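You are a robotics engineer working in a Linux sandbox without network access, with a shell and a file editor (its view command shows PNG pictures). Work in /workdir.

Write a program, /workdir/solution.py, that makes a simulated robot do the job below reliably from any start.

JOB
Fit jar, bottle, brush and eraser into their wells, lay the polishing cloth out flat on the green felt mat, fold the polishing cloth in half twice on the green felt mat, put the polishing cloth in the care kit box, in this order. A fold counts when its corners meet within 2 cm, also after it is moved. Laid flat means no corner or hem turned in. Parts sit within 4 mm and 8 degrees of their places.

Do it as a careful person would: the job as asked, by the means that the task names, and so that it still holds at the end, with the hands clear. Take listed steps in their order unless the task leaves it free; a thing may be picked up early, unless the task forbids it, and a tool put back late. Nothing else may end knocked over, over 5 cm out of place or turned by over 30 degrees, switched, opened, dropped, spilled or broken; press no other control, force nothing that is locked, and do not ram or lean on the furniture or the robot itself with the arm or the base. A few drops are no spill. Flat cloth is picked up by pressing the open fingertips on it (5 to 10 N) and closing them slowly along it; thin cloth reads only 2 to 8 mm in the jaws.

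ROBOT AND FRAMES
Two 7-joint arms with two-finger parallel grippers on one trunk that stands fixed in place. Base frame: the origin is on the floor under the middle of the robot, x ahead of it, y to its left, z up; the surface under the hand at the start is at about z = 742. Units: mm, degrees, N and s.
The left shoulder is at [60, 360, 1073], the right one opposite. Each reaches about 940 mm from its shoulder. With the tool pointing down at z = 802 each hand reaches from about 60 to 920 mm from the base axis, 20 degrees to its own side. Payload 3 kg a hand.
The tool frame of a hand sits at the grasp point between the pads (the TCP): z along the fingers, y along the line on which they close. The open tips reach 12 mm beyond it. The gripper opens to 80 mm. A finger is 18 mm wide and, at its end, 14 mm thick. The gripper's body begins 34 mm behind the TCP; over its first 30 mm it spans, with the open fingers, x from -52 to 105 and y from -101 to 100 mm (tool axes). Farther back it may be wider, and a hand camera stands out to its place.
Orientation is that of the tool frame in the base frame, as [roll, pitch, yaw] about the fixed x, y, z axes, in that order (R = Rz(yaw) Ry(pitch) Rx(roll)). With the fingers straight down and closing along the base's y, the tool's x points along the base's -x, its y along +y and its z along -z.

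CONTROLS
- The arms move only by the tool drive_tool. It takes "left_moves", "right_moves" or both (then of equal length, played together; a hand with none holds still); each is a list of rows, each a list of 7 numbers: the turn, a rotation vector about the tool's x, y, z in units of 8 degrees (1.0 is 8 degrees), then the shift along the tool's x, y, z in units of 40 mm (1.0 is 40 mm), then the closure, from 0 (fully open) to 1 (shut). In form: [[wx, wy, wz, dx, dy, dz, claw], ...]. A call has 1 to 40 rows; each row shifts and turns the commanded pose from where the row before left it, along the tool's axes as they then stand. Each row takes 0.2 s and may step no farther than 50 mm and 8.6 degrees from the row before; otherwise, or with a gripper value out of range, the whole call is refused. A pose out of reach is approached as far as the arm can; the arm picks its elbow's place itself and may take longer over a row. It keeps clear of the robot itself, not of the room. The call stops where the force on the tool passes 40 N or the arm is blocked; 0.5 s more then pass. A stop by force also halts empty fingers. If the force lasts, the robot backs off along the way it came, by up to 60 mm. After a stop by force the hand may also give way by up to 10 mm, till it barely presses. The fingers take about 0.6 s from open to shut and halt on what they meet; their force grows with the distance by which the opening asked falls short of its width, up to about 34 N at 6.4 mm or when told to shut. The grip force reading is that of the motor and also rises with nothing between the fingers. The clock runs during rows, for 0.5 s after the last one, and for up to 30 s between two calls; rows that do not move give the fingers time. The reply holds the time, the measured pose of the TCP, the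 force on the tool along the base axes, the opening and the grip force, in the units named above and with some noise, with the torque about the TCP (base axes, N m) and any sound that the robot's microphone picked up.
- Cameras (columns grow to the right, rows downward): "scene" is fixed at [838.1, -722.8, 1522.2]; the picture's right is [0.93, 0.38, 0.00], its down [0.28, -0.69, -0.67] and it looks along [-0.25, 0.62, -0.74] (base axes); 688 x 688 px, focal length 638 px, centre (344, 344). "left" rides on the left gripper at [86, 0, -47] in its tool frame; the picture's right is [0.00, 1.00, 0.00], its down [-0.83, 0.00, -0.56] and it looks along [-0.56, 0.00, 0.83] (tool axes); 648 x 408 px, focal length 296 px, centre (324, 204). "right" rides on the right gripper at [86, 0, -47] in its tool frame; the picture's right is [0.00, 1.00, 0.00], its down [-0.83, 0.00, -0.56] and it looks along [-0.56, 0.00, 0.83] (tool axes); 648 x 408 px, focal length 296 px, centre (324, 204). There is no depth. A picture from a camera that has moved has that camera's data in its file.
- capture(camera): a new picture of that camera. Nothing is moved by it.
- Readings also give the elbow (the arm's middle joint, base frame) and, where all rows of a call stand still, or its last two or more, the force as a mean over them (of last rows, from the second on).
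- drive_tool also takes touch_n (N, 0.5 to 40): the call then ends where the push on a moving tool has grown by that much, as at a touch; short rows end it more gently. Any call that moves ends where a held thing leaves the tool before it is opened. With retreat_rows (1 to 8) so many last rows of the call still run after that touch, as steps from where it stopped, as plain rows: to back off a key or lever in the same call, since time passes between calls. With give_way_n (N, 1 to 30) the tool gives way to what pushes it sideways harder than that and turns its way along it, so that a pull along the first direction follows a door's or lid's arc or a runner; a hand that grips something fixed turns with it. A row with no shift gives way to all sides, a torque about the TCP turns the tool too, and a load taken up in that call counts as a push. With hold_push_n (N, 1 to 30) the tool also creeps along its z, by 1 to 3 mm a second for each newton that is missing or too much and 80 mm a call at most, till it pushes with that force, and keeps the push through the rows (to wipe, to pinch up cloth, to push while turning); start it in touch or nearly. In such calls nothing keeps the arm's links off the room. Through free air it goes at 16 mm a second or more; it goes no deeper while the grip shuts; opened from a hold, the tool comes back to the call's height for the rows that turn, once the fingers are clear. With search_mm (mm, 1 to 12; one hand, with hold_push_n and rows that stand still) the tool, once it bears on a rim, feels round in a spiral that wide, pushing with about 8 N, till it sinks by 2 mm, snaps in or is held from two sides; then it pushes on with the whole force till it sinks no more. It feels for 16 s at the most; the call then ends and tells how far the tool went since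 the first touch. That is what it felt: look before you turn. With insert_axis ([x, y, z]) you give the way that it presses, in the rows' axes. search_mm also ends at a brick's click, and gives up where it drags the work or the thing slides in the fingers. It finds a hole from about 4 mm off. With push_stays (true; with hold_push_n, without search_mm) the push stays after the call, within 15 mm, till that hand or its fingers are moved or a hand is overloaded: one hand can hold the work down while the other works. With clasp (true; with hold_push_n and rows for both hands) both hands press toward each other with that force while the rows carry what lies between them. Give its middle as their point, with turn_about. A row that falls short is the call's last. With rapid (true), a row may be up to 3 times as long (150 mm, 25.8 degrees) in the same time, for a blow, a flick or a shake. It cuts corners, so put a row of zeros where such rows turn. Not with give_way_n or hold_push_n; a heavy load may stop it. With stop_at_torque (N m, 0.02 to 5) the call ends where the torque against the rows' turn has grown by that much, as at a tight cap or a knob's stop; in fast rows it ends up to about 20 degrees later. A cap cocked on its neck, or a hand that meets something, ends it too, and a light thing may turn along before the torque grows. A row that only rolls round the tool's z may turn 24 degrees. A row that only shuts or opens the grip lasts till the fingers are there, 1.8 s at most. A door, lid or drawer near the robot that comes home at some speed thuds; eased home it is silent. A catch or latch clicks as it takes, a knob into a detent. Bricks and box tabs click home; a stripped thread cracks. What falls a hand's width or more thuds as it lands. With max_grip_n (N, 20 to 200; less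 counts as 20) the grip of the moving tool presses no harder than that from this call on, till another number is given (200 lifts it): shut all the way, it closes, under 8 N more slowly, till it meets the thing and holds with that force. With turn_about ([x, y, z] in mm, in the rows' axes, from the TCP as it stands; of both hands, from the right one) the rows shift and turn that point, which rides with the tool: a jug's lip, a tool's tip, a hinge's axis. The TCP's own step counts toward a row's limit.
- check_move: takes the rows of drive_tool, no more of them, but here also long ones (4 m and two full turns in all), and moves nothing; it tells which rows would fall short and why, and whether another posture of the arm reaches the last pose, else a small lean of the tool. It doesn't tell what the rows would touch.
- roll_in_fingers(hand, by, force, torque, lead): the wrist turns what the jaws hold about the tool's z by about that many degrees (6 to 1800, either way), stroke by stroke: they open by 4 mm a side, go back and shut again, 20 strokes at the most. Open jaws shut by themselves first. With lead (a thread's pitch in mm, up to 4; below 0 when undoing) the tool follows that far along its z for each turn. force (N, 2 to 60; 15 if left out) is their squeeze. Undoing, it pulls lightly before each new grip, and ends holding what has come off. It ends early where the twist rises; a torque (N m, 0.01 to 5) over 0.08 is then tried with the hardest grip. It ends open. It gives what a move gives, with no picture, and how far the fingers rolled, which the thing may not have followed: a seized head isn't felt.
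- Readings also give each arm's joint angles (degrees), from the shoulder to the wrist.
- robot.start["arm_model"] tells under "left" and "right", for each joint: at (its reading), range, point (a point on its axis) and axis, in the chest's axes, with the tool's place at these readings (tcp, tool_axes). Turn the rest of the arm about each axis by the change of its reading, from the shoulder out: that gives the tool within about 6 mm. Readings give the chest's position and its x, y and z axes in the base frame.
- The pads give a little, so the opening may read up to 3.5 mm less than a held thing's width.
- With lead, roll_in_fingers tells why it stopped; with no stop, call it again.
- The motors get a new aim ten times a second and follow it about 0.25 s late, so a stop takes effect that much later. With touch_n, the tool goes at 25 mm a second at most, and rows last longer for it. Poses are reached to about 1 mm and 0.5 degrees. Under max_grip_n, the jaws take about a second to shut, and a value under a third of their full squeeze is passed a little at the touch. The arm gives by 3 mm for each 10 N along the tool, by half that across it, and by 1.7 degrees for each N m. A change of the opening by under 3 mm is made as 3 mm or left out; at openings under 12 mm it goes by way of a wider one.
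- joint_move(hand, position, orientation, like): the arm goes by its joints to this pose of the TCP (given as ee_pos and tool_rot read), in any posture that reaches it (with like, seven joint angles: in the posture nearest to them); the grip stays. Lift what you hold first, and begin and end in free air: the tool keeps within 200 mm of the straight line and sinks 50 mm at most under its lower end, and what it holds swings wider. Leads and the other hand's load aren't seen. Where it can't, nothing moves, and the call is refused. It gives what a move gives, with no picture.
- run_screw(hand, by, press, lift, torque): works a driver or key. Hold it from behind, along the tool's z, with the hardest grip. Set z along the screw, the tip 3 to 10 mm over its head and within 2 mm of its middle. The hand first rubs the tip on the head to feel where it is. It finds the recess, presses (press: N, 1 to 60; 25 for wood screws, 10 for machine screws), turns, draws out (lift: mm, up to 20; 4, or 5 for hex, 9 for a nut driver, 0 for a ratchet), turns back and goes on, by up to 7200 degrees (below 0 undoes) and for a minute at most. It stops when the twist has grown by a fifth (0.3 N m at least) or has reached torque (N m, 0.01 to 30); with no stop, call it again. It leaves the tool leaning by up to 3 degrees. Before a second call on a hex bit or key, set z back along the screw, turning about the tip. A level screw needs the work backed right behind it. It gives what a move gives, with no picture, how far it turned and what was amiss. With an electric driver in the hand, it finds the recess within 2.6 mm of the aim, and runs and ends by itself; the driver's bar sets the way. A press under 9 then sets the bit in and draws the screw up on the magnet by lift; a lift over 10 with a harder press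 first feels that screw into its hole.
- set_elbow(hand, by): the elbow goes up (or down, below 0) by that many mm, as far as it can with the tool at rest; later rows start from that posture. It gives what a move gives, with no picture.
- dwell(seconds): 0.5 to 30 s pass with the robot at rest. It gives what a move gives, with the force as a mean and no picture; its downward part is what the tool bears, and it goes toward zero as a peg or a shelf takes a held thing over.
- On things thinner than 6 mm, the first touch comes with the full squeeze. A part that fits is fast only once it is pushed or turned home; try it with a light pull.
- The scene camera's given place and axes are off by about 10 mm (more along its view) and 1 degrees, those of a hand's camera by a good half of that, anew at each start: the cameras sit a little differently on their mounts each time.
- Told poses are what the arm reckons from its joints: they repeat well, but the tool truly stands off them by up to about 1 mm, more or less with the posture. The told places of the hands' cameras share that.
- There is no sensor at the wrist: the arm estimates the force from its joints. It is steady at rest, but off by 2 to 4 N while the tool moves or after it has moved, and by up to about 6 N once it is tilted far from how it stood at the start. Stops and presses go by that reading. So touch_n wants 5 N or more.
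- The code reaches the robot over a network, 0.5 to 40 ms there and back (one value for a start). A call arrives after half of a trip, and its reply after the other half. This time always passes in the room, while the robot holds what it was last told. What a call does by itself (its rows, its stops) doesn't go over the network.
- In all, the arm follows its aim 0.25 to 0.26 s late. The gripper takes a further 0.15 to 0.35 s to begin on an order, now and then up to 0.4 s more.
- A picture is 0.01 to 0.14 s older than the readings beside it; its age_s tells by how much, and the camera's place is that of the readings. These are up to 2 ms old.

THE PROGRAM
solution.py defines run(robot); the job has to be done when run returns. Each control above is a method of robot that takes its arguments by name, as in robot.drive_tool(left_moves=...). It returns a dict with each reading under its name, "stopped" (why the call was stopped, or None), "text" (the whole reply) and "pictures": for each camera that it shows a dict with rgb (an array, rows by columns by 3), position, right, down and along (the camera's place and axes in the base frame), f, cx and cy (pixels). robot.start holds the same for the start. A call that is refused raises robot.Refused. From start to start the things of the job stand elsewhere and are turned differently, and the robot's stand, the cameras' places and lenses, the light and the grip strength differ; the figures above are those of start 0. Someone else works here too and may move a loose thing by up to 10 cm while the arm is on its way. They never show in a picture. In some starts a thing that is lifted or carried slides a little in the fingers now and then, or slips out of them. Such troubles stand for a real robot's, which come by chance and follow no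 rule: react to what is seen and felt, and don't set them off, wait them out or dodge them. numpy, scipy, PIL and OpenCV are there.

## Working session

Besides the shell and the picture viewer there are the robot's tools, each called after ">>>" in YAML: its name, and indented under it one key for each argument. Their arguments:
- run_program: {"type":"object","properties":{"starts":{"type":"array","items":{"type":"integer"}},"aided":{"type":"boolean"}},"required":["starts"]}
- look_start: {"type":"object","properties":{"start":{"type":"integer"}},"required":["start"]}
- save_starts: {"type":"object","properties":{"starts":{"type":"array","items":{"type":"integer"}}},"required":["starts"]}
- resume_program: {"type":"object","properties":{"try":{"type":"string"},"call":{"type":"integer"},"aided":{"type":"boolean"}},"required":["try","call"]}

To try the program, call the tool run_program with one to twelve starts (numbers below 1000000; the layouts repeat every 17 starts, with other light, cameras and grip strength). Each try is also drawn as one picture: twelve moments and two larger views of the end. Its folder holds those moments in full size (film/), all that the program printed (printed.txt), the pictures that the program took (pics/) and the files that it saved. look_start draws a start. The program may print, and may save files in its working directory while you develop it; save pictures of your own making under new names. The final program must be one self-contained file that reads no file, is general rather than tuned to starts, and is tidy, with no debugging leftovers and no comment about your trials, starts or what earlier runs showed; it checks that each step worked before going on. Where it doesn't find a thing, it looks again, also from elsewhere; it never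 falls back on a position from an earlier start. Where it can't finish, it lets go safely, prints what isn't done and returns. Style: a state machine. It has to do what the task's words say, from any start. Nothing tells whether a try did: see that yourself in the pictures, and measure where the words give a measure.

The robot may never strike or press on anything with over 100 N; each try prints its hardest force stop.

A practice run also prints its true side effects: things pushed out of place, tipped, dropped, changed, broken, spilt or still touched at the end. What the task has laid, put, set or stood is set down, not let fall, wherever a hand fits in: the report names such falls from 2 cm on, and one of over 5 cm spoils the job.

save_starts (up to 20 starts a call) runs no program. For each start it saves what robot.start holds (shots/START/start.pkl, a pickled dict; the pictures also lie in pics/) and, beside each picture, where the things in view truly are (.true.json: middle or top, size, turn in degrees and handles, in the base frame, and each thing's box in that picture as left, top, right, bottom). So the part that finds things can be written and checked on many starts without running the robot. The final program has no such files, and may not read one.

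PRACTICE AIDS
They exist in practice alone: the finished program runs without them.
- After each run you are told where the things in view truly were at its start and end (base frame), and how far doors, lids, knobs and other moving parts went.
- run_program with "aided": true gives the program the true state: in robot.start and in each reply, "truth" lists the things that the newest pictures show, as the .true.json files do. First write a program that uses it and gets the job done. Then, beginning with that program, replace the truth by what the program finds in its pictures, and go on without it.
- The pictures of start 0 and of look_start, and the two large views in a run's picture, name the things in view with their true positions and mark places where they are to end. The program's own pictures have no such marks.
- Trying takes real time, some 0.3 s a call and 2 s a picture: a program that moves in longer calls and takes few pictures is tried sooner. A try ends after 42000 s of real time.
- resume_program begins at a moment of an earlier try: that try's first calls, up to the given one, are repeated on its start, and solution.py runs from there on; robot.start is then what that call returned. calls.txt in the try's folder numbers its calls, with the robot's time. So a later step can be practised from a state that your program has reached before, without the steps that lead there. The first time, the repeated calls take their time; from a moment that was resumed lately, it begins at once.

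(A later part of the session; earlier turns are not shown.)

View /workdir/v/a.jpg

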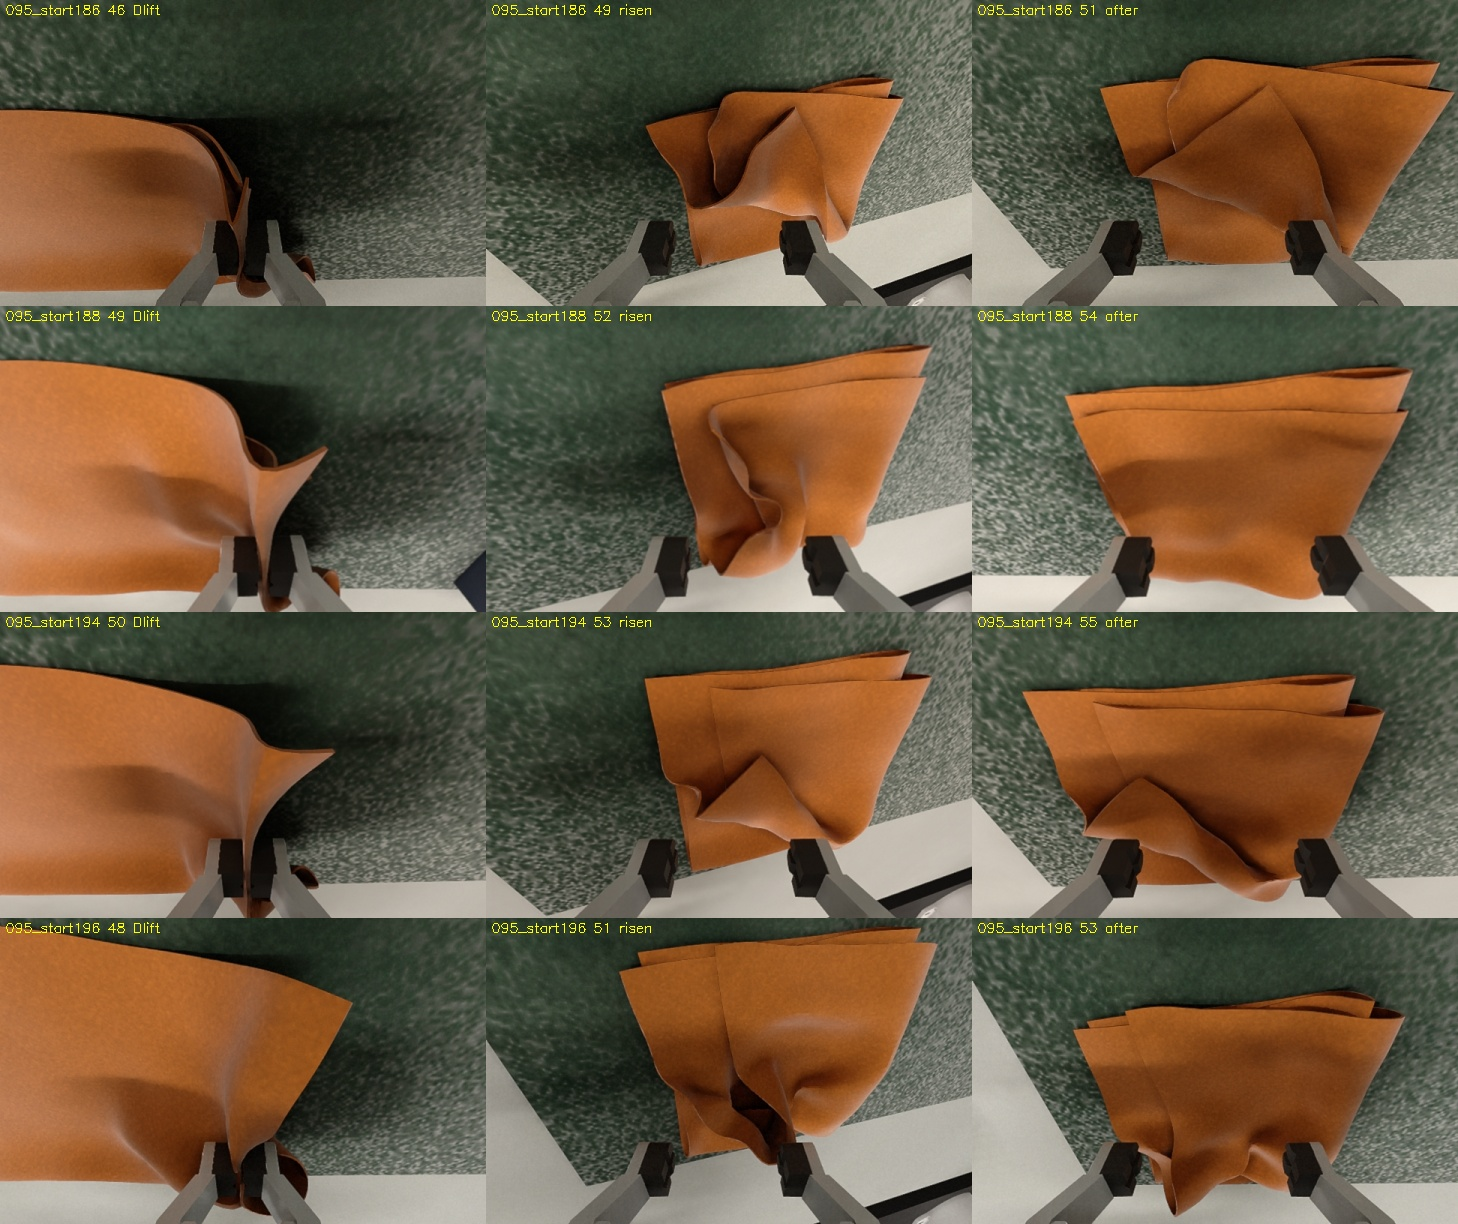

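```bash
cd /workdir && sed -n 1,40p old_cloth6.txt && sed -n 95,185p old_cloth6.txt && cat x6.py x7.py
```

```text
# ---------------------------------------------------------------------------
# The cloth
# ---------------------------------------------------------------------------

HALF = CLOTH_SIDE / 2
SLIDE_N = 6
CLOTH_GRIP_N = 20
PINCH_GAP = 57
GATHERED_GAP = 22
MM_PER_N = 0.55
AHEAD, LEFT, BACK, RIGHT = 0.0, 90.0, 180.0, -90.0
SIDE = {"left": 1, "right": -1}
PRESSING_HAND = np.vstack([HAND_BODY, finger_points(FULL_OPENING)])
CLOTH_STEPS = ("lay the cloth flat", "fold it once", "fold it a second time", "put it in the box")
DRAW_Z = 808.0
DRAW_PATH = ((-115, 180), (-110, 100), (-70, 25), (-10, -25), (58, -55))
TRAIL = 115.0


@dataclass(frozen=True)
class Fold:
    """Both hands pinch the line to fold, lift it till the halves hang together, and lay them down toward the robot.

    Each row of lifting and laying holds the way toward the robot, the height and the lean of the fingers.
    """
    pitch: float
    force: float
    thinnest: float
    lifting: tuple
    laying: tuple


FIRST_FOLD = Fold(0, 8, 1.2, ((0, 800, 0), (0, 830, 0), (-50, 900, 0)),
                  ((-20, 880, 0), (40, 830, 0), (100, 785, 0), (130, 763, 0)))
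SECOND_FOLD = Fold(20, 25, 2.95, ((0, 800, 0), (0, 860, 0), (-45, 898, 4), (-95, 906, 10)),
                   ((-85, 885, 12), (-25, 877, 24), (35, 855, 38), (85, 832, 47), (135, 811, 50)))


def touching(pose):
    """The pose at the height where the fingertips just meet flat cloth."""
                twist = abs(poses[count // 2][3] - bearing(poses[count // 2][:2] - SHOULDERS[hand][:2]))
                merit = count - pitch / 20 + min(40, *margins[:count]) / 40 - twist / 400
                choices.append((merit, hand, poses[0], poses[count - 1]))
        return max(choices, key=lambda choice: choice[0])[1:] if choices else None

    def slide_cloth(self, start, end):
        """Presses the open fingertips on the cloth and slides it over the mat, if it still lies where it did."""
        plan, arms = self.plan_slide(start, end), self.arms
        if plan is None:
            return
        hand, first, last = plan
        self.bring(hand, at_height(first, TRAVEL_Z))
        if not self.cloth_stayed(hand, 20):
            return
        arms.go(hand, raised(first, 45), rest=0)
        height = self.bear_down({hand: first}, SLIDE_N)[hand][2]
        arms.go(hand, at_height(last, height), step=25, turn=5, rest=0)
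        arms.go(hand, raised(arms.aim[hand], 50), step=30, rest=0)
        self.cloth.centre = self.cloth.centre + (last - first)[:2] * 0.8

    def work_fingers(self, poses, goal):
        """Takes the fingers of hands that are pressed to these poses slowly to an opening."""
        arms = self.arms
        for _ in range(8):
            now = max((arms.opening(hand) for hand in poses), key=lambda opening: abs(opening - goal))
            if abs(now - goal) < 3:
                break
            gaps = np.linspace(now, goal, 1 + round(abs(now - goal) / 5))[1:]
            paths = {hand: [pose] * len(gaps) for hand, pose in poses.items()}
            if arms.play(paths, dict.fromkeys(poses, gaps), max_grip_n=200):
                arms.move({hand: [pose] for hand, pose in poses.items()}, gaps={hand: arms.opening(hand) for hand in poses})

    def pinch(self, poses, force):
        """Gathers a ridge under the pressed fingertips, then takes the pressure off and shuts them on it."""
        self.work_fingers(self.bear_down(poses, force), GATHERED_GAP)
        for _ in range(3):
            if not self.arms.move({hand: [raised(touching(pose), 2)] for hand, pose in poses.items()}, step=4):
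                break
        self.shut_on_cloth(poses)

    def unpinch(self, poses, force):
        """Lets a pinched ridge go and spreads it flat again."""
        self.arms.set_gap(dict.fromkeys(poses, GATHERED_GAP))
        self.work_fingers(self.bear_down(poses, force), PINCH_GAP)

    def shut_on_cloth(self, hands, force=CLOTH_GRIP_N):
        for _ in range(4):
            stopped = self.arms.set_gap(dict.fromkeys(hands, 0), max_grip_n=force)
            if not stopped and all(self.arms.opening(hand) < 10 for hand in hands):
                break

    def fold(self, fold, left, right):
        """Folds the cloth along the line through two points. Returns whether the hands held it to the end."""
        arms, yaw = self.arms, bearing(left - right) - 90
        poses = {hand: vec(*point, MAT_Z + 45, yaw - 90 * SIDE[hand], fold.pitch, -SIDE[hand] * fold.force / 32)
                 for hand, point in zip(HANDS, (left, right))}
        apart = {hand: at_height(pose, TRAVEL_Z) - vec(*heading(pose[3]) * 50, 0, 0, 0, 0) for hand, pose in poses.items()}

        def follow(rows, **options):
            routes = {hand: [vec(*(pose[:2] - heading(yaw) * way), z, *pose[3:5], SIDE[hand] * lean)
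                             for way, z, lean in rows] for hand, pose in poses.items()}
            arms.move(routes, **options)

        def holding():
            return fold.thinnest < arms.opening("left") < 10 and 1.2 < arms.opening("right") < 10

        arms.travel(apart, dict.fromkeys(HANDS, PINCH_GAP))
        if not all(self.cloth_stayed(hand, 8) for hand in HANDS):
            return False
        arms.move({hand: [pose] for hand, pose in poses.items()}, step=30)
        self.pinch(poses, fold.force)
        held = holding()
        if held:
            follow(fold.lifting, step=22, rest=2)
            follow(fold.laying, step=15, rest=0)
            arms.set_gap(dict.fromkeys(HANDS, 24))
            self.cloth.centre = self.cloth.centre - heading(yaw) * 70
        else:
            self.unpinch(poses, fold.force)
        away = vec(*heading(yaw) * -0.8 * fold.laying[-1][2] * held, 35, 0, 0, 0)
        arms.move({hand: [arms.aim[hand] + away] for hand in HANDS}, step=15, rest=0)
        arms.move({hand: [pose] for hand, pose in apart.items()}, rest=0)
        return held


class ClothStates(ClothWork):
    """The states that smooth the cloth, fold it and put it away. Each returns the next state."""

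    strokes = 0
    steps_done = 0


INSIDE,OUTSIDE,SCOOP_N,TILT=36,9,8,3.0
OVER=((15,795,0),(60,830,12),(115,845,28),(170,835,42),(205,820,50),(228,811,50))
def fold_twice(self):
    arms=self.arms; cloth=self.see_cloth()
    if cloth.centre[0]>655:
        self.slide_cloth(vec(*cloth.centre,90+cloth.yaw),vec(645,0,90)); cloth=self.see_cloth()
    near,_,far_right,far=cloth.corners(cloth.yaw)
    point,facing=cloth.edge(cloth.yaw)
    yaw=bearing(far-near); out=heading(yaw); inward=heading(yaw-90)
    length=(point-cloth.edge(cloth.yaw+180)[0])@out
    hem={h:far+inward*i+out*((point-far)@out) for h,i in zip(HANDS,(20,124))}
    note('length',length,hem,yaw,facing)
    def at(h,gap,z=MAT_Z+45,way=0,lean=None):
        return vec(*(hem[h]-out*(INSIDE-gap/2+way)),z,yaw-90*SIDE[h],20,SIDE[h]*(-TILT if lean is None else lean))
    gap=INSIDE+OUTSIDE
    note([reach_margin(h,touching(at(h,gap))) for h in HANDS])
    apart={h:at_height(at(h,gap,way=60),TRAVEL_Z)-vec(*heading(at(h,gap)[3])*50,0,0,0,0) for h in HANDS}
    arms.travel(apart,dict.fromkeys(HANDS,gap))
    arms.move({h:[at(h,gap)] for h in HANDS},step=30)
    pressed=self.bear_down({h:raised(at(h,gap),0) for h in HANDS},SCOOP_N)
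    self.show('pressed','left','right')
    for _ in range(6):
        now=max(arms.opening(h) for h in HANDS)
        if now<19: break
        gaps=np.linspace(now,16,1+round((now-16)/5))[1:]
        if arms.play({h:[at(h,g,pressed[h][2]) for g in gaps] for h in HANDS},dict.fromkeys(HANDS,gaps),max_grip_n=200):
            arms.move({h:[at(h,arms.opening(h),pressed[h][2])] for h in HANDS},gaps={h:arms.opening(h) for h in HANDS})
    self.show('gathered','left','right')
    arms.move({h:[raised(touching(at(h,12)),0)] for h in HANDS},step=4)
    self.shut_on_cloth(HANDS)
    self.show('shut','left','right')
    for k,rows in enumerate((OVER[:3],OVER[3:])):
        arms.move({h:[at(h,0,z,way,lean) for way,z,lean in rows] for h in HANDS},step=18,rest=k)
        self.show(('up','over')[k],'left','scene')
    arms.set_gap(dict.fromkeys(HANDS,24))
    self.show('open','left')
    away=vec(*out*-40,35,0,0,0)
    arms.move({h:[arms.aim[h]+away] for h in HANDS},step=15,rest=0)
    self.show('away','left','scene')
    arms.move({h:[vec(*arms.aim[h][:2]+SIDE[h]*vec(0,50),TRAVEL_Z,*apart[h][3:])] for h in HANDS},rest=0)
    self.show('after','left')
    self.cloth.centre=self.cloth.centre-out*70
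    self.see_cloth(MAT_Z+6)
    return None
ClothStates.fold_twice=fold_twice

_carry=ClothWork.carry_cloth
def carry_shown(self,poses,inward,rows,**k):
    if SPY.tag=='fold_twice' and len(rows)==1: self.show('shut','left')
    _carry(self,poses,inward,rows,**k)
    if SPY.tag=='fold_twice': self.show('lifted' if len(rows)==1 else 'over','left')
ClothWork.carry_cloth=carry_shown
_rel=ClothWork.release_cloth
def rel_shown(self,*a):
    _rel(self,*a)
    if SPY.tag=='fold_twice': self.show('after','left')
ClothWork.release_cloth=rel_shown
```

```bash
cd /workdir && python3 fs.py 081 | cut -c1-150 | head -120
```

```text
121 th 25 pin 0 hang 0
   strip   c0 660,155 | 7,-302,2 9,-300,3 7,5,3  
   shut    c0 536,75 | 265,-13,2 259,-9,3 -3,8,2  
   hanging c0 758,61 | 26,-2,13 37,4,25 -9,2,14 M47 
   tapy    c0 678,55 | 2,2,6 -3,7,7 -9,5,1 M12 
   tapx    c0 674,56 | 1,2,6 -3,7,7 -6,5,1 M9 
   above   c0 674,56 | 1,2,6 -3,7,7 -6,5,1 M9 
   down    c0 674,56 | 1,2,6 -3,7,7 -6,5,1 M9 
   gathered c0 675,53 | 1,-1,6 -6,7,6 -7,6,1 M11 
   shut    c0 673,51 | 1,-2,6 -9,7,6 -7,6,1 M13 
   hanging c0 655,32 | -3,2,118 -13,12,122 -11,-4,104 M24 
   over    c0 747,-263 | -3,2,117 -15,12,120 -8,-6,103 M25 
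   landing c0 675,-332 | -7,1,7 -23,3,7 -6,0,5 M23 
   laid    c0 676,-334 | -6,2,9 -15,12,10 -7,0,6 M19 
   loosed  c0 676,-334 | -7,2,9 -16,12,10 -7,0,6 M20 
   rest    c0 676,-334 | -6,2,9 -16,12,10 -7,0,6 M20 
   rest    c0 679,-345 | -7,1,9 -17,11,10 -7,-1,6 M20 
122 th 33 pin 0 hang 0
   strip   c0 667,179 | 3,-301,2 4,-296,3 4,10,1  
   shut    c0 540,101 | 264,-13,2 258,-9,3 -5,3,2  
   hanging c0 769,86 | 10,-1,14 35,10,29 -8,1,15 M46 
   tapy    c0 671,86 | 3,4,6 -5,16,6 -8,3,1 M17 
   tapx    c0 670,87 | 1,4,6 -7,16,6 -8,3,1 M17 
   above   c0 670,87 | 1,4,6 -7,16,6 -8,3,1 M17 
   down    c0 670,87 | 1,4,6 -9,18,5 -8,3,1 M20 
   gathered c0 668,87 | 4,-2,5 -10,14,6 -9,4,1 M21 
   shut    c0 665,89 | 5,-11,7 -18,9,9 -9,3,1 M30 
   hanging c0 678,60 | 5,6,127 -17,32,141 -91,-22,63 M120 
   over    c0 769,-177 | 3,5,126 -18,33,140 -92,-21,62 M120 
   landing c0 686,-260 | 2,4,10 -17,34,25 -43,19,5 M47 
   laid    c0 688,-273 | 5,0,7 -27,35,5 -46,27,5 M57 
   loosed  c0 687,-269 | 6,5,7 -25,29,5 -45,23,5 M54 
   rest    c0 687,-268 | 6,6,7 -25,28,5 -45,22,5 M53 
123 th 17 pin 1 hang 0
   strip   c0 664,156 | 9,-302,2 11,-300,2 2,7,2  
   shut    c0 539,77 | 261,-10,2 259,-9,3 -5,3,2  
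   hanging c0 785,65 | 1,-5,17 15,1,27 -20,5,14 M37 
   tapy    c0 672,69 | 3,-5,6 -4,2,7 -8,3,1 M14 
   tapx    c0 668,70 | 3,-6,5 -2,2,6 -5,4,1 M13 
   above   c0 668,70 | 3,-6,5 -2,2,6 -5,4,1 M13 
   down    c0 669,70 | 2,-7,4 -3,1,7 -6,4,1 M13 
   gathered c0 669,70 | 2,-7,4 -3,1,7 -6,4,1 M13 
   shut    c0 669,70 | 2,-7,4 -3,1,7 -6,4,1 M13 
   hanging c0 628,41 | 10,-7,101 5,1,107 -22,-26,80 M46 
   over    c0 730,-251 | 9,-7,99 6,3,105 -28,-34,79 M56 
   landing c0 671,-298 | 7,-11,5 -1,-8,7 -26,-53,5 M59 
   laid    c0 673,-307 | 5,-12,8 -1,-6,8 -34,-56,5 M65 
   loosed  c0 673,-308 | 6,-10,8 0,-3,8 -34,-56,5 M65 
   rest    c0 672,-308 | 7,-10,7 1,-3,8 -34,-56,5 M65 
   rest    c0 673,-320 | 7,-9,8 1,-3,9 -30,-59,5 M66 
124 th 25 pin 1 hang 0
   strip   c0 666,181 | 0,-303,3 2,-298,3 4,7,1  
   shut    c0 527,97 | 286,-19,3 274,-10,3 6,11,1  
   strip   c0 527,97 | 286,-19,3 274,-10,3 6,11,1  
   shut    c0 538,110 | 263,-28,2 260,-25,3 -4,4,2  
   hanging c0 777,82 | 26,-7,22 29,4,29 -17,6,15 M48 
   tapy    c0 670,97 | 8,-6,6 1,4,6 -9,3,1 M19 
   tapx    c0 668,98 | 3,-8,6 -2,4,7 -8,3,1 M16 
   above   c0 668,98 | 3,-8,6 -2,4,7 -8,3,1 M16 
   down    c0 667,98 | 4,-7,2 -1,3,9 -7,3,1 M14 
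   gathered c0 667,98 | 4,-7,2 -1,3,9 -7,3,1 M14 
   shut    c0 667,98 | 4,-7,2 -1,3,8 -7,3,1 M14 
   hanging c0 631,69 | 1,3,104 -5,16,105 -8,-4,96 M22 
   over    c0 725,-163 | 0,5,104 -7,17,103 -8,-5,96 M23 
   landing c0 663,-226 | -3,4,5 -10,15,5 -9,-6,5 M21 
   laid    c0 665,-225 | 0,2,9 -3,15,10 -9,-7,5 M23 
   loosed  c0 665,-224 | 0,3,9 -3,16,10 -9,-7,5 M24 
   rest    c0 665,-224 | 1,1,10 -1,14,10 -9,-8,5 M23 
   rest    c0 670,-236 | 1,1,10 -3,13,10 -9,-8,5 M22 
125 th 33 pin 1 hang 0
   strip   c0 663,160 | 13,-305,2 14,-306,4 6,-2,3  
   shut    c0 517,68 | 299,-8,3 283,-2,3 20,12,2  
   strip   c0 517,68 | 299,-8,3 283,-2,3 20,12,2  
   shut    c0 524,60 | 281,5,3 274,10,3 10,5,2  
   strip   c0 524,60 | 281,5,3 274,10,3 10,5,2  
   shut    c0 528,53 | 283,10,2 273,18,3 5,3,2  
   strip   c0 528,53 | 283,10,2 273,18,3 5,3,2  
   shut    c0 529,45 | 284,24,3 279,28,3 8,4,2  
   strip   c0 529,45 | 284,24,3 279,28,3 8,4,2  
   shut    c0 532,19 | 282,49,3 274,55,3 5,12,1  
   strip   c0 532,19 | 282,49,3 274,55,3 5,12,1  
   shut    c0 534,9 | 278,68,3 270,73,3 12,14,2  
   strip   c0 534,9 | 278,68,3 270,73,3 12,14,2  
   shut    c0 550,16 | 260,67,2 257,71,3 1,2,3  
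   hanging c0 770,59 | 36,12,14 36,20,20 -7,-9,15 M52 
   tapy    c0 676,34 | 1,5,6 -2,11,7 -6,-8,1 M20 
   tapx    c0 671,34 | 0,5,5 -3,11,6 -3,-7,1 M18 
   above   c0 671,34 | 0,5,5 -3,11,6 -3,-7,1 M18 
   down    c0 671,34 | 0,5,4 -4,10,7 -3,-7,1 M18 
   gathered c0 671,34 | 0,4,4 -4,10,7 -3,-7,1 M18 
   shut    c0 671,34 | 0,4,4 -4,10,8 -3,-7,1 M18 
   hanging c0 649,-18 | 0,10,109 3,17,108 1,-38,87 M58 
   over    c0 734,-289 | 2,11,109 7,18,109 -5,-40,87 M63 
   landing c0 662,-363 | 2,11,5 6,19,5 8,-29,5 M48 
   laid    c0 663,-361 | -1,12,5 1,22,5 10,-31,7 M53 
   loosed  c0 664,-359 | -2,14,5 -1,24,5 11,-30,7 M55 
   rest    c0 664,-358 | -2,13,5 -1,23,5 11,-30,8 M54 
   rest    c0 669,-368 | -3,14,5 -3,23,5 13,-29,8 M54 
126 th 17 pin 0 hang -15
   strip   c0 668,155 | -6,-304,2 -4,-300,3 6,5,2  
   shut    c0 538,75 | 268,-17,3 263,-14,3 -3,6,2  
   hanging c0 785,61 | 3,-4,15 23,6,34 -22,3,15 M48 
   tapy    c0 681,62 | 4,-6,6 -8,8,6 -11,4,1 M18 
   tapx    c0 678,63 | 1,-7,6 -7,8,6 -9,4,1 M17 
   above   c0 678,63 | 1,-7,6 -7,8,6 -9,4,1 M17 
   down    c0 678,63 | 1,-7,6 -7,8,6 -9,4,1 M17 
   gathered c0 679,62 | 0,-8,6 -7,8,6 -9,5,1 M17 
   shut    c0 679,60 | 1,-7,6 -7,9,6 -8,6,1 M17 
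   hanging c0 606,15 | 5,-2,75 -1,17,78 -16,-8,70 M30 
   over    c0 702,-278 | 4,-4,75 -4,15,77 -18,-9,70 M28 
   landing c0 656,-321 | 7,-2,7 0,15,5 -13,-2,5 M21 
   laid    c0 656,-321 | 7,-2,9 0,15,5 -13,-2,5 M21 
   loosed  c0 656,-322 | 7,-2,9 0,15,7 -12,-2,5 M20 
   rest    c0 603,-381 | 34,-57,16 10,-24,8 -5,-4,5 M66 
      ! check_all n=6  stopped in row 3 (right hand): the force on the tool passed its limit at 70 N (the readings are from afte
   rest    c0 598,-382 | 35,-57,16 10,-24,8 -4,-4,5 M67 
127 th 25 pin 0 hang -15
   strip   c0 706,187 | 9,-302,6 13,-304,9 4,3,3  
   shut    c0 580,94 | 271,-2,7 268,4,8 7,9,1  
   strip   c0 580,94 | 271,-2,7 268,4,8 7,9,1  
```

```bash
cd /workdir && python3 fs.py 081 | grep -E "^[0-9]|tapy|strip" | cut -c1-110 | awk '/strip/{n++; if(n==1)print; next} /^[0-9]/{n=0} {print}' ; for r in 080 079 074; do echo == $r; python3 fs.py $r | cut -c1-110 | grep -E "^[0-9]|M[0-9]" | awk '/^[0-9]/{n=0; print; next} {n++; if(n<=2)print}'; done; for d in runs/086*; do echo $d; cat $d/printed.txt | cut -c1-400; done
```

```text
121 th 25 pin 0 hang 0
   strip   c0 660,155 | 7,-302,2 9,-300,3 7,5,3  
   tapy    c0 678,55 | 2,2,6 -3,7,7 -9,5,1 M12 
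122 th 33 pin 0 hang 0
   strip   c0 667,179 | 3,-301,2 4,-296,3 4,10,1  
   tapy    c0 671,86 | 3,4,6 -5,16,6 -8,3,1 M17 
123 th 17 pin 1 hang 0
   strip   c0 664,156 | 9,-302,2 11,-300,2 2,7,2  
   tapy    c0 672,69 | 3,-5,6 -4,2,7 -8,3,1 M14 
124 th 25 pin 1 hang 0
   strip   c0 666,181 | 0,-303,3 2,-298,3 4,7,1  
   tapy    c0 670,97 | 8,-6,6 1,4,6 -9,3,1 M19 
125 th 33 pin 1 hang 0
   strip   c0 663,160 | 13,-305,2 14,-306,4 6,-2,3  
   tapy    c0 676,34 | 1,5,6 -2,11,7 -6,-8,1 M20 
126 th 17 pin 0 hang -15
   strip   c0 668,155 | -6,-304,2 -4,-300,3 6,5,2  
   tapy    c0 681,62 | 4,-6,6 -8,8,6 -11,4,1 M18 
127 th 25 pin 0 hang -15
   strip   c0 706,187 | 9,-302,6 13,-304,9 4,3,3  
   tapy    c0 722,107 | -11,-23,5 1,-14,9 -26,2,1 M32 
128 th 33 pin 0 hang -15
   strip   c0 671,153 | -3,-303,2 -1,-299,5 2,7,2  
   tapy    c0 676,62 | 6,-7,6 0,5,6 -6,5,1 M17 
129 th 17 pin 1 hang -15
   strip   c0 669,156 | -5,-303,2 -3,-297,3 7,7,1  
   tapy    c0 678,57 | 5,-5,5 -3,8,6 -9,6,1 M18 
130 th 25 pin 1 hang -15
   strip   c0 660,183 | 9,-303,2 12,-298,3 7,7,2  
   tapy    c0 674,89 | 5,1,6 -9,16,1 -7,4,1 M21 
131 th 33 pin 1 hang -15
   strip   c0 667,154 | 0,-302,2 1,-298,4 4,8,1  
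   tapy    c0 675,63 | 7,-3,7 -11,13,3 -7,5,1 M24 
132 th 17 pin 0 hang 0
   strip   c0 722,164 | -8,-302,3 -5,-299,4 3,7,2  
   tapy    c0 727,58 | 3,-4,6 -1,6,7 -6,4,1 M13 
== 080
109 0 WAY A
   hanging c0 770,75 | 20,0,28 56,20,41 -11,-6,15 M76 
   gathered c0 605,56 | -6,-1,7 -26,31,5 -3,-4,1 M42 
110 0 WAY B
   hanging c0 832,91 | 28,-8,17 33,0,27 -12,-3,14 M46 
   shut    c0 550,33 | -3,2,28 -2,-6,33 1,-7,5 M28 
111 0 WAY B
   hanging c0 767,73 | 19,-3,14 25,7,24 -12,-12,18 M42 
   shut    c0 499,17 | -8,0,21 -1,-26,24 -2,3,0 M37 
112 0 WAY C
   hanging c0 784,72 | 13,-4,11 18,7,25 -13,-6,14 M35 
   gathered c0 490,1 | -10,7,1 -13,-17,1 4,2,-1 M25 
113 0 WAY C
114 0 WAY A
   hanging c0 794,61 | 2,0,10 5,6,16 -10,4,13 M15 
   gathered c0 601,65 | 4,0,5 -18,9,15 -7,6,1 M25 
115 0 WAY A
   hanging c0 839,75 | 16,-2,24 17,15,34 -66,-43,58 M104 
   gathered c0 638,68 | -4,-8,6 -21,17,1 -60,-9,1 M60 
116 0 WAY B
   hanging c0 788,54 | 11,1,14 9,16,31 -10,-5,13 M33 
   shut    c0 502,16 | -2,-3,23 -4,-20,33 -13,4,1 M41 
117 0 WAY B
   hanging c0 785,101 | 4,1,13 22,6,18 -17,-6,13 M41 
   shut    c0 500,41 | -1,-4,22 -2,-15,32 -8,0,1 M34 
118 0 WAY C
   hanging c0 636,-44 | 85,24,5 149,86,31 112,105,47 M174 
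119 0 WAY C
   hanging c0 772,103 | 12,31,22 24,22,43 -16,-9,27 M53 
   gathered c0 505,51 | -29,-6,-1 -1,-21,33 0,1,0 M46 
120 0 WAY A
   hanging c0 789,71 | 4,9,6 10,33,37 -10,2,4 M49 
== 079
97  54 DEPTH 28
   over    c0 612,64 | 124,5,3 97,41,1 2,7,77 M142 
   down    c0 661,62 | 75,7,3 48,43,1 2,7,24 M76 
98  44 DEPTH 38
   over    c0 681,70 | 39,23,2 33,27,3 -13,-20,71 M96 
   down    c0 740,70 | -20,21,2 -26,26,3 -14,-20,18 M49 
99  54 DEPTH 38
   over    c0 611,69 | 113,3,2 101,13,3 1,1,80 M136 
   down    c0 660,67 | 64,5,2 52,15,3 1,1,26 M67 
100  44 DEPTH 48
   strip   c0 539,116 | 184,-36,2 157,3,1 15,-23,11 M187 
   shut    c0 485,115 | 192,-21,2 156,19,1 15,-25,1 M193 
101  54 DEPTH 48
   over    c0 611,64 | 123,7,2 103,30,1 1,4,75 M142 
   down    c0 659,62 | 75,9,2 55,32,1 2,4,21 M76 
102  44 DEPTH 28
   over    c0 607,104 | 117,-13,3 114,-11,3 2,-15,75 M135 
   down    c0 667,104 | 56,-13,5 54,-11,6 1,-16,22 M58 
103  54 DEPTH 28
   over    c0 609,95 | 125,-4,3 103,25,1 3,2,77 M142 
   down    c0 657,93 | 75,0,3 52,29,1 4,3,23 M75 
104  44 DEPTH 38
   over    c0 620,62 | 116,2,2 87,45,1 2,11,72 M134 
   down    c0 679,61 | 57,3,2 28,47,2 2,10,20 M59 
105  54 DEPTH 38
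   over    c0 612,94 | 119,11,3 103,27,1 1,4,72 M136 
   down    c0 660,91 | 71,15,3 54,32,1 1,5,19 M73 
106  44 DEPTH 48
   over    c0 623,72 | 106,4,2 100,9,3 -2,-2,75 M130 
   down    c0 681,70 | 48,6,3 43,11,5 -2,-2,23 M54 
107  54 DEPTH 48
108  44 DEPTH 28
   shut    c0 472,63 | 193,38,2 191,38,3 12,-6,1 M198 
   over    c0 601,75 | 39,28,2 35,28,3 1,-9,69 M108 
== 074
85 ean 1 f2 0 tap -9 aside 25
86 ean 0 f2 1 tap -9 aside 0
87 ean 1 f2 1 tap -9 aside 25
88 ean 0 f2 2 tap -9 aside 0
89 ean 1 f2 2 tap -9 aside 25
90 ean 0 f2 0 tap -16 aside 25
91 ean 1 f2 0 tap -16 aside 0
92 ean 0 f2 1 tap -16 aside 25
93 ean 1 f2 1 tap -16 aside 0
94 ean 0 f2 2 tap -16 aside 25
95 ean 1 f2 2 tap -16 aside 0
96 ean 0 f2 0 tap -9 aside 0
runs/086_start133
Not done: fit the eraser.
runs/086_start134
Stopped: the cloth does not lie neatly in the box.
Not done: fit the eraser, put it in the box.
runs/086_start135
Not done: fit the eraser.
runs/086_start136
Not done: fit the eraser.
```

```bash
cd /workdir && ls -d runs/08[2-7]* && for r in 082 083 084; do grep -h "@" runs/$r*/trace.txt | cut -c1-150 | tail -12; echo; done; python3 - <<'E'
import cv2,glob,numpy as np
ims=[cv2.imread(f) for f in sorted(glob.glob('/workdir/runs/086*/film.png'))]
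print([i.shape for i in ims])
E
```

```text
runs/082_start129
runs/083_start129
runs/084_start129
runs/086_start133
runs/086_start134
runs/086_start135
runs/086_start136
runs/087_start126

   @ M2laid [[553, -270, 747], [564, -257, 749], [548, -267, 749], [556, -287, 747]] 837.0 o [2.4] [685, -388, 814]
   @ M3over [[370, -81, 783], [365, -65, 792], [355, -82, 790], [383, -95, 787]] 981.0 o [2.4] [412, -115, 958]
   @ M3mid [[394, -108, 741], [402, -101, 744], [385, -116, 743], [405, -128, 741]] 866.0 o [2.4] [504, -207, 843]
   @ M3laid [[555, -265, 749], [563, -255, 752], [547, -267, 751], [560, -280, 747]] 836.0 o [2.4] [684, -387, 812]
   @ M5over [[563, -276, 782], [562, -272, 787], [548, -284, 789], [592, -303, 782]] 981.0 o [2.4] [602, -305, 958]
   @ M5mid [[527, -232, 747], [525, -213, 770], [506, -230, 770], [536, -288, 749]] 890.0 o [2.4] [624, -326, 867]
   @ M5laid [[560, -253, 747], [570, -244, 748], [548, -260, 747], [554, -298, 747]] 836.0 o [2.4] [685, -387, 812]
   @ M6over [[511, -219, 780], [509, -204, 788], [497, -220, 788], [520, -237, 789]] 980.0 o [2.4] [552, -255, 957]
   @ M6mid [[578, -295, 747], [590, -278, 747], [568, -297, 747], [590, -319, 748]] 910.0 o [2.4] [660, -362, 887]
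   @ M6laid [[578, -294, 747], [590, -277, 749], [567, -294, 747], [590, -319, 747]] 836.0 o [2.4] [685, -387, 811]
   @ loosed [[578, -294, 747], [590, -277, 749], [567, -293, 747], [590, -319, 747]] 839.0 o [24.6] [685, -387, 812]
   @ rest [[579, -294, 747], [590, -277, 749], [568, -293, 747], [590, -319, 747]] 834.0 o [24.6] [703, -404, 886]

   @ shut [[674, 58, 745], [677, 50, 745], [671, 65, 749], [667, 64, 743]] 790.0 o [2.4] [537, -58, 756]
   @ leg0 [[590, -18, 745], [594, -26, 748], [586, -11, 748], [583, -13, 743]] 834.0 o [2.4] [485, -140, 808]
   @ leg1 [[547, -64, 745], [553, -70, 748], [541, -59, 748], [539, -62, 743]] 834.0 o [2.4] [480, -210, 808]
   @ leg2 [[484, -129, 744], [492, -129, 747], [474, -129, 746], [478, -134, 741]] 836.0 o [2.4] [525, -290, 808]
   @ leg3 [[474, -222, 745], [476, -217, 751], [466, -226, 741], [474, -230, 741]] 835.0 o [2.4] [596, -346, 809]
   @ leg4 [[547, -289, 749], [553, -281, 752], [539, -290, 752], [543, -298, 747]] 841.0 o [2.4] [677, -382, 818]
   @ loosed [[547, -289, 749], [554, -281, 752], [540, -290, 753], [544, -298, 747]] 794.0 o [24.6] [677, -382, 819]
   @ rest [[547, -289, 749], [554, -281, 752], [540, -290, 753], [544, -298, 747]] 794.0 o [79.8] [603, -319, 1030]

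[(1000, 1280, 3), (1000, 1280, 3), (1000, 1280, 3), (1000, 1280, 3)]
```

```bash
cd /workdir && python3 fs.py 094 Dgath,Dlift,high,side | cut -c1-120; python3 fs.py 088 | grep -E "^[0-9]|after|check" | cut -c1-100
```

```text
173  top 845 right force 8
   strip   c0 649,267 | 9,-299,2 9,-294,3 6,8,1  
   over    c0 651,264 | 4,-37,9 3,-38,14 6,8,1 M47 
   open    c0 651,266 | 2,2,13 2,7,11 6,8,2 M13 
   risen   c0 651,266 | 2,2,13 2,8,4 6,8,2 M13 
   after   c0 646,297 | 0,2,12 1,7,4 4,8,2 M12 
   take_   c0 646,297 | 0,2,12 1,7,4 4,8,2 M12 
   check   c0 545,-240 | 26,16,13 0,-12,9 -5,-11,7 M41 
174  top 862 right force 10
   strip   c0 653,267 | 4,-300,2 7,-292,3 2,11,2  
   over    c0 652,263 | -113,-104,16 5,-39,26 1,11,2 M162 
   open    c0 652,263 | -112,-106,15 4,2,20 1,11,2 M163 
   risen   c0 652,263 | -112,-106,15 4,2,20 1,11,2 M163 
   after   c0 650,286 | -118,-78,7 7,5,6 1,11,2 M150 
   take_   c0 650,286 | -118,-78,7 7,5,6 1,11,2 M150 
   check   c0 531,-311 | 110,-94,13 3,-3,9 -2,-8,7 M144 
175  top 845 right force 10
   strip   c0 651,269 | 6,-301,2 7,-299,3 8,6,3  
      ! fold_twice (row 5: the arm would meet the other arm; short by 15.0 mm and 0.0 deg
      ! fold_twice (row 2: the arm would meet the other arm; short by 12.0 mm and 0.0 deg
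   over    c0 647,269 | 9,-41,10 12,-42,15 6,7,2 M51 
   open    c0 647,269 | -1,-15,25 9,6,14 6,7,3 M31 
   risen   c0 647,269 | -1,-12,24 9,9,4 6,7,3 M30 
   after   c0 650,290 | 0,0,9 10,8,4 6,6,3 M13 
   take_   c0 650,290 | 0,0,9 10,8,4 6,6,3 M13 
   check   c0 540,-211 | 16,-2,13 6,-2,8 4,-4,7 M18 
176  top 862 right force 8
   strip   c0 651,270 | 7,-301,2 9,-298,3 5,5,2  
   over    c0 647,266 | 3,-38,12 11,-39,15 5,1,8 M42 
   open    c0 647,267 | 0,-14,25 13,4,21 5,4,2 M29 
   risen   c0 647,267 | 1,-6,20 13,12,4 5,4,3 M26 
   after   c0 644,281 | 4,3,13 13,12,4 6,4,3 M17 
   take_   c0 644,281 | 4,3,13 13,12,4 6,4,3 M17 
   check   c0 541,-313 | 2,-2,16 -7,-1,8 2,-7,7 M12 
177  top 845 right force 8
   strip   c0 653,265 | 4,-300,2 6,-293,3 1,10,1  
   over    c0 654,262 | 1,-33,10 2,-33,15 3,9,2 M43 
   open    c0 654,263 | -1,6,16 2,13,13 3,10,2 M17 
   risen   c0 654,263 | 0,7,13 2,14,4 3,10,2 M14 
   after   c0 655,284 | 1,8,14 3,13,4 2,9,2 M15 
   take_   c0 655,284 | 1,8,14 3,13,4 2,9,2 M15 
   check   c0 535,-303 | -1,-6,15 -6,-6,8 -2,-6,7 M11 
178
179  top 845 right force 10
   strip   c0 653,269 | 4,-299,2 6,-297,3 3,5,2  
   over    c0 656,266 | 1,-38,10 2,-39,14 3,5,2 M45 
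   open    c0 655,268 | -4,-22,27 2,6,13 3,5,2 M37 
   risen   c0 655,268 | -5,-2,16 2,5,14 3,5,2 M17 
   after   c0 657,286 | -1,1,11 2,8,4 3,5,3 M10 
   take_   c0 657,286 | -1,1,11 2,8,4 3,5,3 M10 
   check   c0 530,-357 | 8,-7,14 0,-7,8 0,-5,7 M13 
180  top 862 right force 8
   strip   c0 657,267 | -5,-301,3 5,-293,3 -3,10,2  
   over    c0 655,263 | -129,-79,44 -3,-32,30 -2,9,1 M160 
   open    c0 656,262 | -135,-88,36 3,5,3 -2,10,1 M169 
   risen   c0 656,262 | -135,-88,36 3,5,3 -2,10,1 M169 
   after   c0 652,285 | -125,-110,20 1,15,2 -3,10,1 M178 
   take_   c0 652,285 | -125,-110,20 1,15,2 -3,10,1 M178 
   check   c0 529,-273 | 28,4,11 3,-3,7 3,-8,7 M28 
181  top 845 right force 8
   strip   c0 651,266 | 7,-299,2 9,-294,3 6,9,2  
   over    c0 653,262 | -86,-139,23 3,-39,36 6,9,1 M175 
   open    c0 653,262 | -88,-138,22 7,6,4 6,9,2 M175 
   risen   c0 653,262 | -90,-133,24 7,6,4 6,9,2 M172 
   after   c0 654,290 | -117,-106,12 7,7,3 6,9,2 M168 
   take_   c0 654,290 | -117,-106,12 7,7,3 6,9,2 M168 
   check   c0 534,-212 | 132,-94,30 0,-9,8 -2,-8,7 M163 
182  top 862 right force 10
   strip   c0 653,267 | 4,-299,2 6,-293,3 1,10,2  
   over    c0 648,265 | -11,-52,7 6,-36,44 1,8,2 M61 
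   open    c0 647,266 | -5,-35,41 -7,19,36 2,8,2 M58 
   risen   c0 647,266 | -5,16,24 5,41,1 2,7,2 M41 
   after   c0 649,285 | 0,35,17 10,40,1 1,7,2 M41 
   take_   c0 649,285 | 0,35,17 10,40,1 1,7,2 M41 
   check   c0 560,-289 | -31,-7,21 -39,-2,5 -2,-9,6 M39 
183  top 845 right force 10
   strip   c0 701,267 | 8,-299,3 10,-295,3 3,8,2  
   over    c0 703,262 | 0,-35,14 -2,-35,21 4,6,2 M45 
   open    c0 703,263 | -8,-25,26 8,9,22 4,5,3 M39 
   risen   c0 703,263 | -11,12,14 6,25,1 4,5,2 M25 
   after   c0 701,282 | -6,16,10 6,26,1 5,6,2 M26 
   take_   c0 701,282 | -6,16,10 6,26,1 5,6,2 M26 
   check   c0 603,-246 | -11,-10,14 -22,-6,5 2,-6,7 M24 
184  top 862 right force 8
   strip   c0 655,268 | 2,-300,2 5,-295,3 -1,7,3  
   over    c0 656,269 | -4,-40,9 0,-41,15 -2,6,2 M48 
   open    c0 655,270 | -5,-42,15 2,-42,26 -1,6,2 M53 
   risen   c0 655,270 | -8,19,10 -1,36,1 -1,6,2 M36 
   after   c0 657,281 | -7,30,5 2,36,1 -1,5,2 M36 
   take_   c0 657,281 | -7,30,5 2,36,1 -1,5,2 M36 
   check   c0 568,-336 | -31,-15,7 -35,-8,5 -3,-8,7 M35 
137
   after   c0 502,97 | 62,-6,24 55,-4,31 -5,3,3 M70 
   check   c0 554,-217 | 29,-3,10 8,-6,7 6,-9,7 M29 
138
   after   c0 513,66 | 26,25,7 13,26,1 -5,5,3 M37 
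   check   c0 533,-316 | 29,29,5 16,23,5 3,-7,7 M44 
139
   after   c0 505,99 | 97,-114,29 -1,13,3 -9,1,2 M162 
   check   c0 541,-216 | 134,-90,34 4,2,8 -2,-13,7 M164 
140
   after   c0 510,71 | 67,-14,22 -19,6,-1 -2,5,2 M91 
   check   c0 549,-312 | 81,-11,25 -14,-2,5 2,-5,7 M97 
141
   after   c0 505,96 | 9,7,7 -10,12,3 -4,4,2 M20 
   check   c0 555,-204 | 7,1,10 -6,1,8 1,-10,7 M13 
142
   after   c0 510,74 | 118,-77,39 6,-5,6 -3,4,2 M150 
143
   after   c0 512,72 | 57,-4,29 -17,7,2 -6,6,2 M79 
   check   c0 535,-325 | 98,7,29 0,-8,8 5,-7,7 M101 
144
   after   c0 508,98 | 2,14,4 -16,17,2 -4,7,1 M23 
   check   c0 592,-213 | 32,23,8 11,17,6 13,3,6 M39 
145
   after   c0 511,69 | 80,-36,5 0,7,7 -2,5,3 M91 
   check   c0 530,-364 | 101,-29,8 14,-7,12 4,-6,7 M105 
146
   after   c0 513,72 | 73,-33,13 47,-5,27 -4,6,2 M87 
   check   c0 563,-238 | -31,-22,6 -38,-25,5 0,-10,7 M45 
147
   after   c0 512,85 | 292,-4,9 296,-1,13 -8,2,1  
   after   c0 501,92 | 136,-116,27 77,-1,12 -3,1,3 M183 
   check   c0 547,-204 | 124,-97,31 71,6,12 3,-8,7 M159 
148
   after   c0 518,73 | 127,-111,26 78,-10,6 -8,1,2 M177 
   check   c0 553,-302 | 70,-6,14 102,-10,10 2,-6,7 M102 
```

```bash
cd /workdir && cat m_job.py | sed -n 1,140p && cat dry.py | head -40
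```

```text
# ---------------------------------------------------------------------------
# The job
# ---------------------------------------------------------------------------

OTHER = {"left": "right", "right": "left"}
SURE = 0.55
PART_GRIP_N = 30


class GiveUp(Exception):
    """The job can't go on."""


@dataclass
class Hold:
    """A part in a hand: grip is the tool's frame in the part's, goal is where the part is going."""
    hand: str
    part: Part
    grip: Frame
    goal: Frame
    into_well: bool
    may_lean: bool = False
    release: np.ndarray = None
    first_look: Frame = None
    misses: int = 0


class Workplace:
    """The robot with what it knows about the table."""

    def __init__(self, robot):
        self.robot = robot
        self.arms = Arms(robot)
        self.cameras = {hand: Camera() for hand in HANDS}
        self.mat = self.box = None
        self.places = {}
        self.hints = {}
        self.seated = []

    def view(self, hand, picture):
        return View(self.cameras[hand], picture, Frame.of_tool(self.arms.pose(hand)), self.arms.opening(hand))

    def look(self, hand):
        return self.view(hand, self.robot.capture(camera=hand)["pictures"][hand])

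    def bring(self, hand, pose, gap=FULL_OPENING, height=TRAVEL_Z):
        """Moves one empty hand to pose, with the other one out of its way."""
        other = OTHER[hand]
        if np.linalg.norm(self.arms.aim[other][:3] - PARK[other][:3]) > 10:
            self.arms.travel({other: PARK[other]}, {other: FULL_OPENING})
        self.arms.travel({hand: pose}, {hand: gap}, height)

    def look_at(self, target, height=1000, turn=0, pitches=STEEP):
        """A picture of target by the hand nearer to it, turned so far from pointing straight at it."""
        hand = "right" if target[1] < 40 else "left"
        yaw = bearing(target[:2] - SHOULDERS[hand][:2]) / 2 + (turn if hand == "right" else -turn)
        self.bring(hand, look_pose(hand, target[:2], height, yaw, pitches))
        return self.look(hand)

    def obstacles(self, but=None):
        return box_obstacles(self.box) + [Obstacle.of_part(part, place) for part, place in self.places.items()
                                          if part != but]

    def floor(self, points):
        """The points moved down or up onto whatever level lies under them."""
        local = self.box.inverse()(points)
        inside = np.all(np.abs(local[:, :2]) < np.array(BOX_SIZE) / 2, axis=1)
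        level = np.where(local[:, 0] > TRAY_CENTRE[0] + TRAY_SIZE[0] / 2, INSERT_TOP, TRAY_FLOOR)
        return np.c_[points[:, :2], np.where(inside, level, MAT_Z)]

    def spots(self, part, points):
        """Those of the points, brought onto the floor, where no other part stands."""
        spots = self.floor(points)
        for other, place in self.places.items():
            if other != part:
                spots = spots[Obstacle.of_part(other, place).beside(spots) > 4]
        return spots

    def spot_part(self, part, views, points):
        """Looks for a part standing over one of the points and notes its place. Returns whether it was found."""
        score, place = find_part(part, views, self.spots(part, points))
        if score < 0.35:
            return False
        model = fit_part(part, views, place, (5, 5, 0), 8 * UP)
        if score > SURE or model.support > 0.7:
            self.places[part] = model.place
        return part in self.places

    def doubt(self, part):
        """Forgets a part's place, but for where to look first."""
        self.hints[part] = self.places.pop(part)(part.middle)

    def unscreened(self, view):
        return view.behind(*[place(corners(part)) for part, place in self.places.items()])

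    def check_box(self, view):
        """Fits the box anew, after a search if it is not where it was."""
        view = self.unscreened(view)
        for start in (lambda: self.box, lambda: find_box([view], self.mat)[1]):
            model = Model(start() or self.box, box_outline(self.seated), (5, 5, 0, 0, 0, 1), darker_inside=True)
            fit([model], [view], (5, 2, 1))
            if model.support > 0.8:
                self.box = model.place
                self.places.update({part: part.seat(self.box) for part in self.seated})
                return

    def sits_in_well(self, part, views):
        seat = part.seat(self.box)
        model = Model(seat, part_outline(part, INSERT_TOP - WELL_FLOOR), (1, 1, 6, 0, 0, 0))
        views = [view.behind(*[place(corners(other)) for other, place in self.places.items() if other != part])
                 for view in views]
        fit([model], views, (5, 2, 1))
        coloured = part_probes(part).agreement(views, seat.origin[None], seat.axes)[0] > 0.1
        return coloured and model.support > 0.65 and np.abs(model.place.origin - seat.origin).max() < 3

    def check_seat(self, part, views):
        """Notes the part as seated if the pictures show it down in its well. Returns whether they do."""
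        if self.sits_in_well(part, views):
            self.hints.pop(part, None)
            self.places[part] = part.seat(self.box)
            self.seated.append(part)
        return part in self.seated


class PartStates(Workplace):
    """The states that bring the parts into their wells. Each returns the next state."""

    hold = None

    @property
    def part(self):
        return next((part for part in PARTS if part not in self.seated), None)

    def survey(self):
        """Finds mat, box and parts, and learns from them how the hand cameras sit."""
        views = {hand: [] for hand in HANDS}

        def look_from(**targets):
            self.arms.travel({hand: look_pose(hand, *target) for hand, target in targets.items()},
                             dict.fromkeys(HANDS, FULL_OPENING))
"""python3 dry.py RUN state [state...]: runs states of solution.py on a kinematic stand-in, with the cloth as the snapshot had it"""
import sys,glob,os,numpy as np,types
from scipy.spatial.transform import Rotation as R
os.makedirs('/tmp/dry_start9',exist_ok=True); os.chdir('/tmp/dry_start9')
G={'__name__':'solution'}; m=types.ModuleType('solution'); sys.modules['solution']=m; G=m.__dict__
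exec(compile(open('/workdir/solution.py').read(),'solution.py','exec'),G)
class Fake:
    class Refused(Exception): pass
    def __init__(s): s.n=0
    def drive_tool(s,**k):
        r=dict(s.start); s.n+=1; out=[]
        for h in('left','right'):
            rows=k.get(h+'_moves')
            if not rows: continue
            p=np.array(r[h+'_ee_pos']); A=R.from_euler('xyz',r[h+'_tool_rot'],degrees=True).as_matrix(); worst=999; low=999
            for row in rows:
                assert np.linalg.norm(row[:3])*8<=8.6 and np.linalg.norm(row[3:6])*40<=50,row
                p=p+A@row[3:6]*40; A=A@R.from_rotvec(np.array(row[:3])*8,degrees=True).as_matrix()
                pose=G['pose_from'](p,A,s.job.arms.aim[h][3]); worst=min(worst,G['reach_margin'](h,pose))
                low=min(low,G['clearance'](G['Frame'].of_tool(pose)(G['HAND_BODY']),s.job.obstacles()),G['Frame'].of_tool(pose)(G['HAND_BODY'])[:,2].min()-742)
            r[h+'_ee_pos']=p.tolist(); r[h+'_tool_rot']=R.from_matrix(A).as_euler('xyz',degrees=True).tolist(); r[h+'_opening']=max(4.4,80*(1-rows[-1][6]))
            out.append('%s %s o%.0f reach %.0f body %.0f'%(h[0],pose.round().astype(int).tolist(),r[h+'_opening'],worst,low))
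        r['stopped']=None; r['text']=''; s.start=r; print(s.n,len(rows or k['left_moves']),*out); return r
f=Fake(); G['SPY']=types.SimpleNamespace(tag='',say=print)
def snap(name): return G['unpick'](open(sorted(glob.glob('/workdir/runs/%s*/snap_*_%s.pkl'%(sys.argv[1],name)))[-1],'rb'),f)[1]
for a in sys.argv[2:]:
    state,src,mv=(a+'::').split(':')[:3]; d=snap(src or state); f.start=d['arms'].reading; P=f.start.setdefault('pictures',{}); P.setdefault('scene',{'f':638.3})
    if mv:
        t,x,y=map(float,mv.split(',')); c=d['cloth']; M=G['turned'](t)[:2,:2]
        c.rim=(c.rim-c.centre)@M.T+(x,y); c.points=(c.points-c.centre)@M.T+(x,y); c.centre=np.array([x,y])
    job=G['Job'].__new__(G['Job']); job.__dict__.update(d); f.job=job
    job.see_cloth=lambda *a: job.cloth; job.cloth_stayed=lambda *a: True; job.show=lambda *a: print('   ',a); job.look=lambda h: None
    print('==',state,job.cloth.centre,job.cloth.yaw)
    try: print('->',getattr(job,state)())
    except G['GiveUp'] as e: print('GiveUp',e)
```

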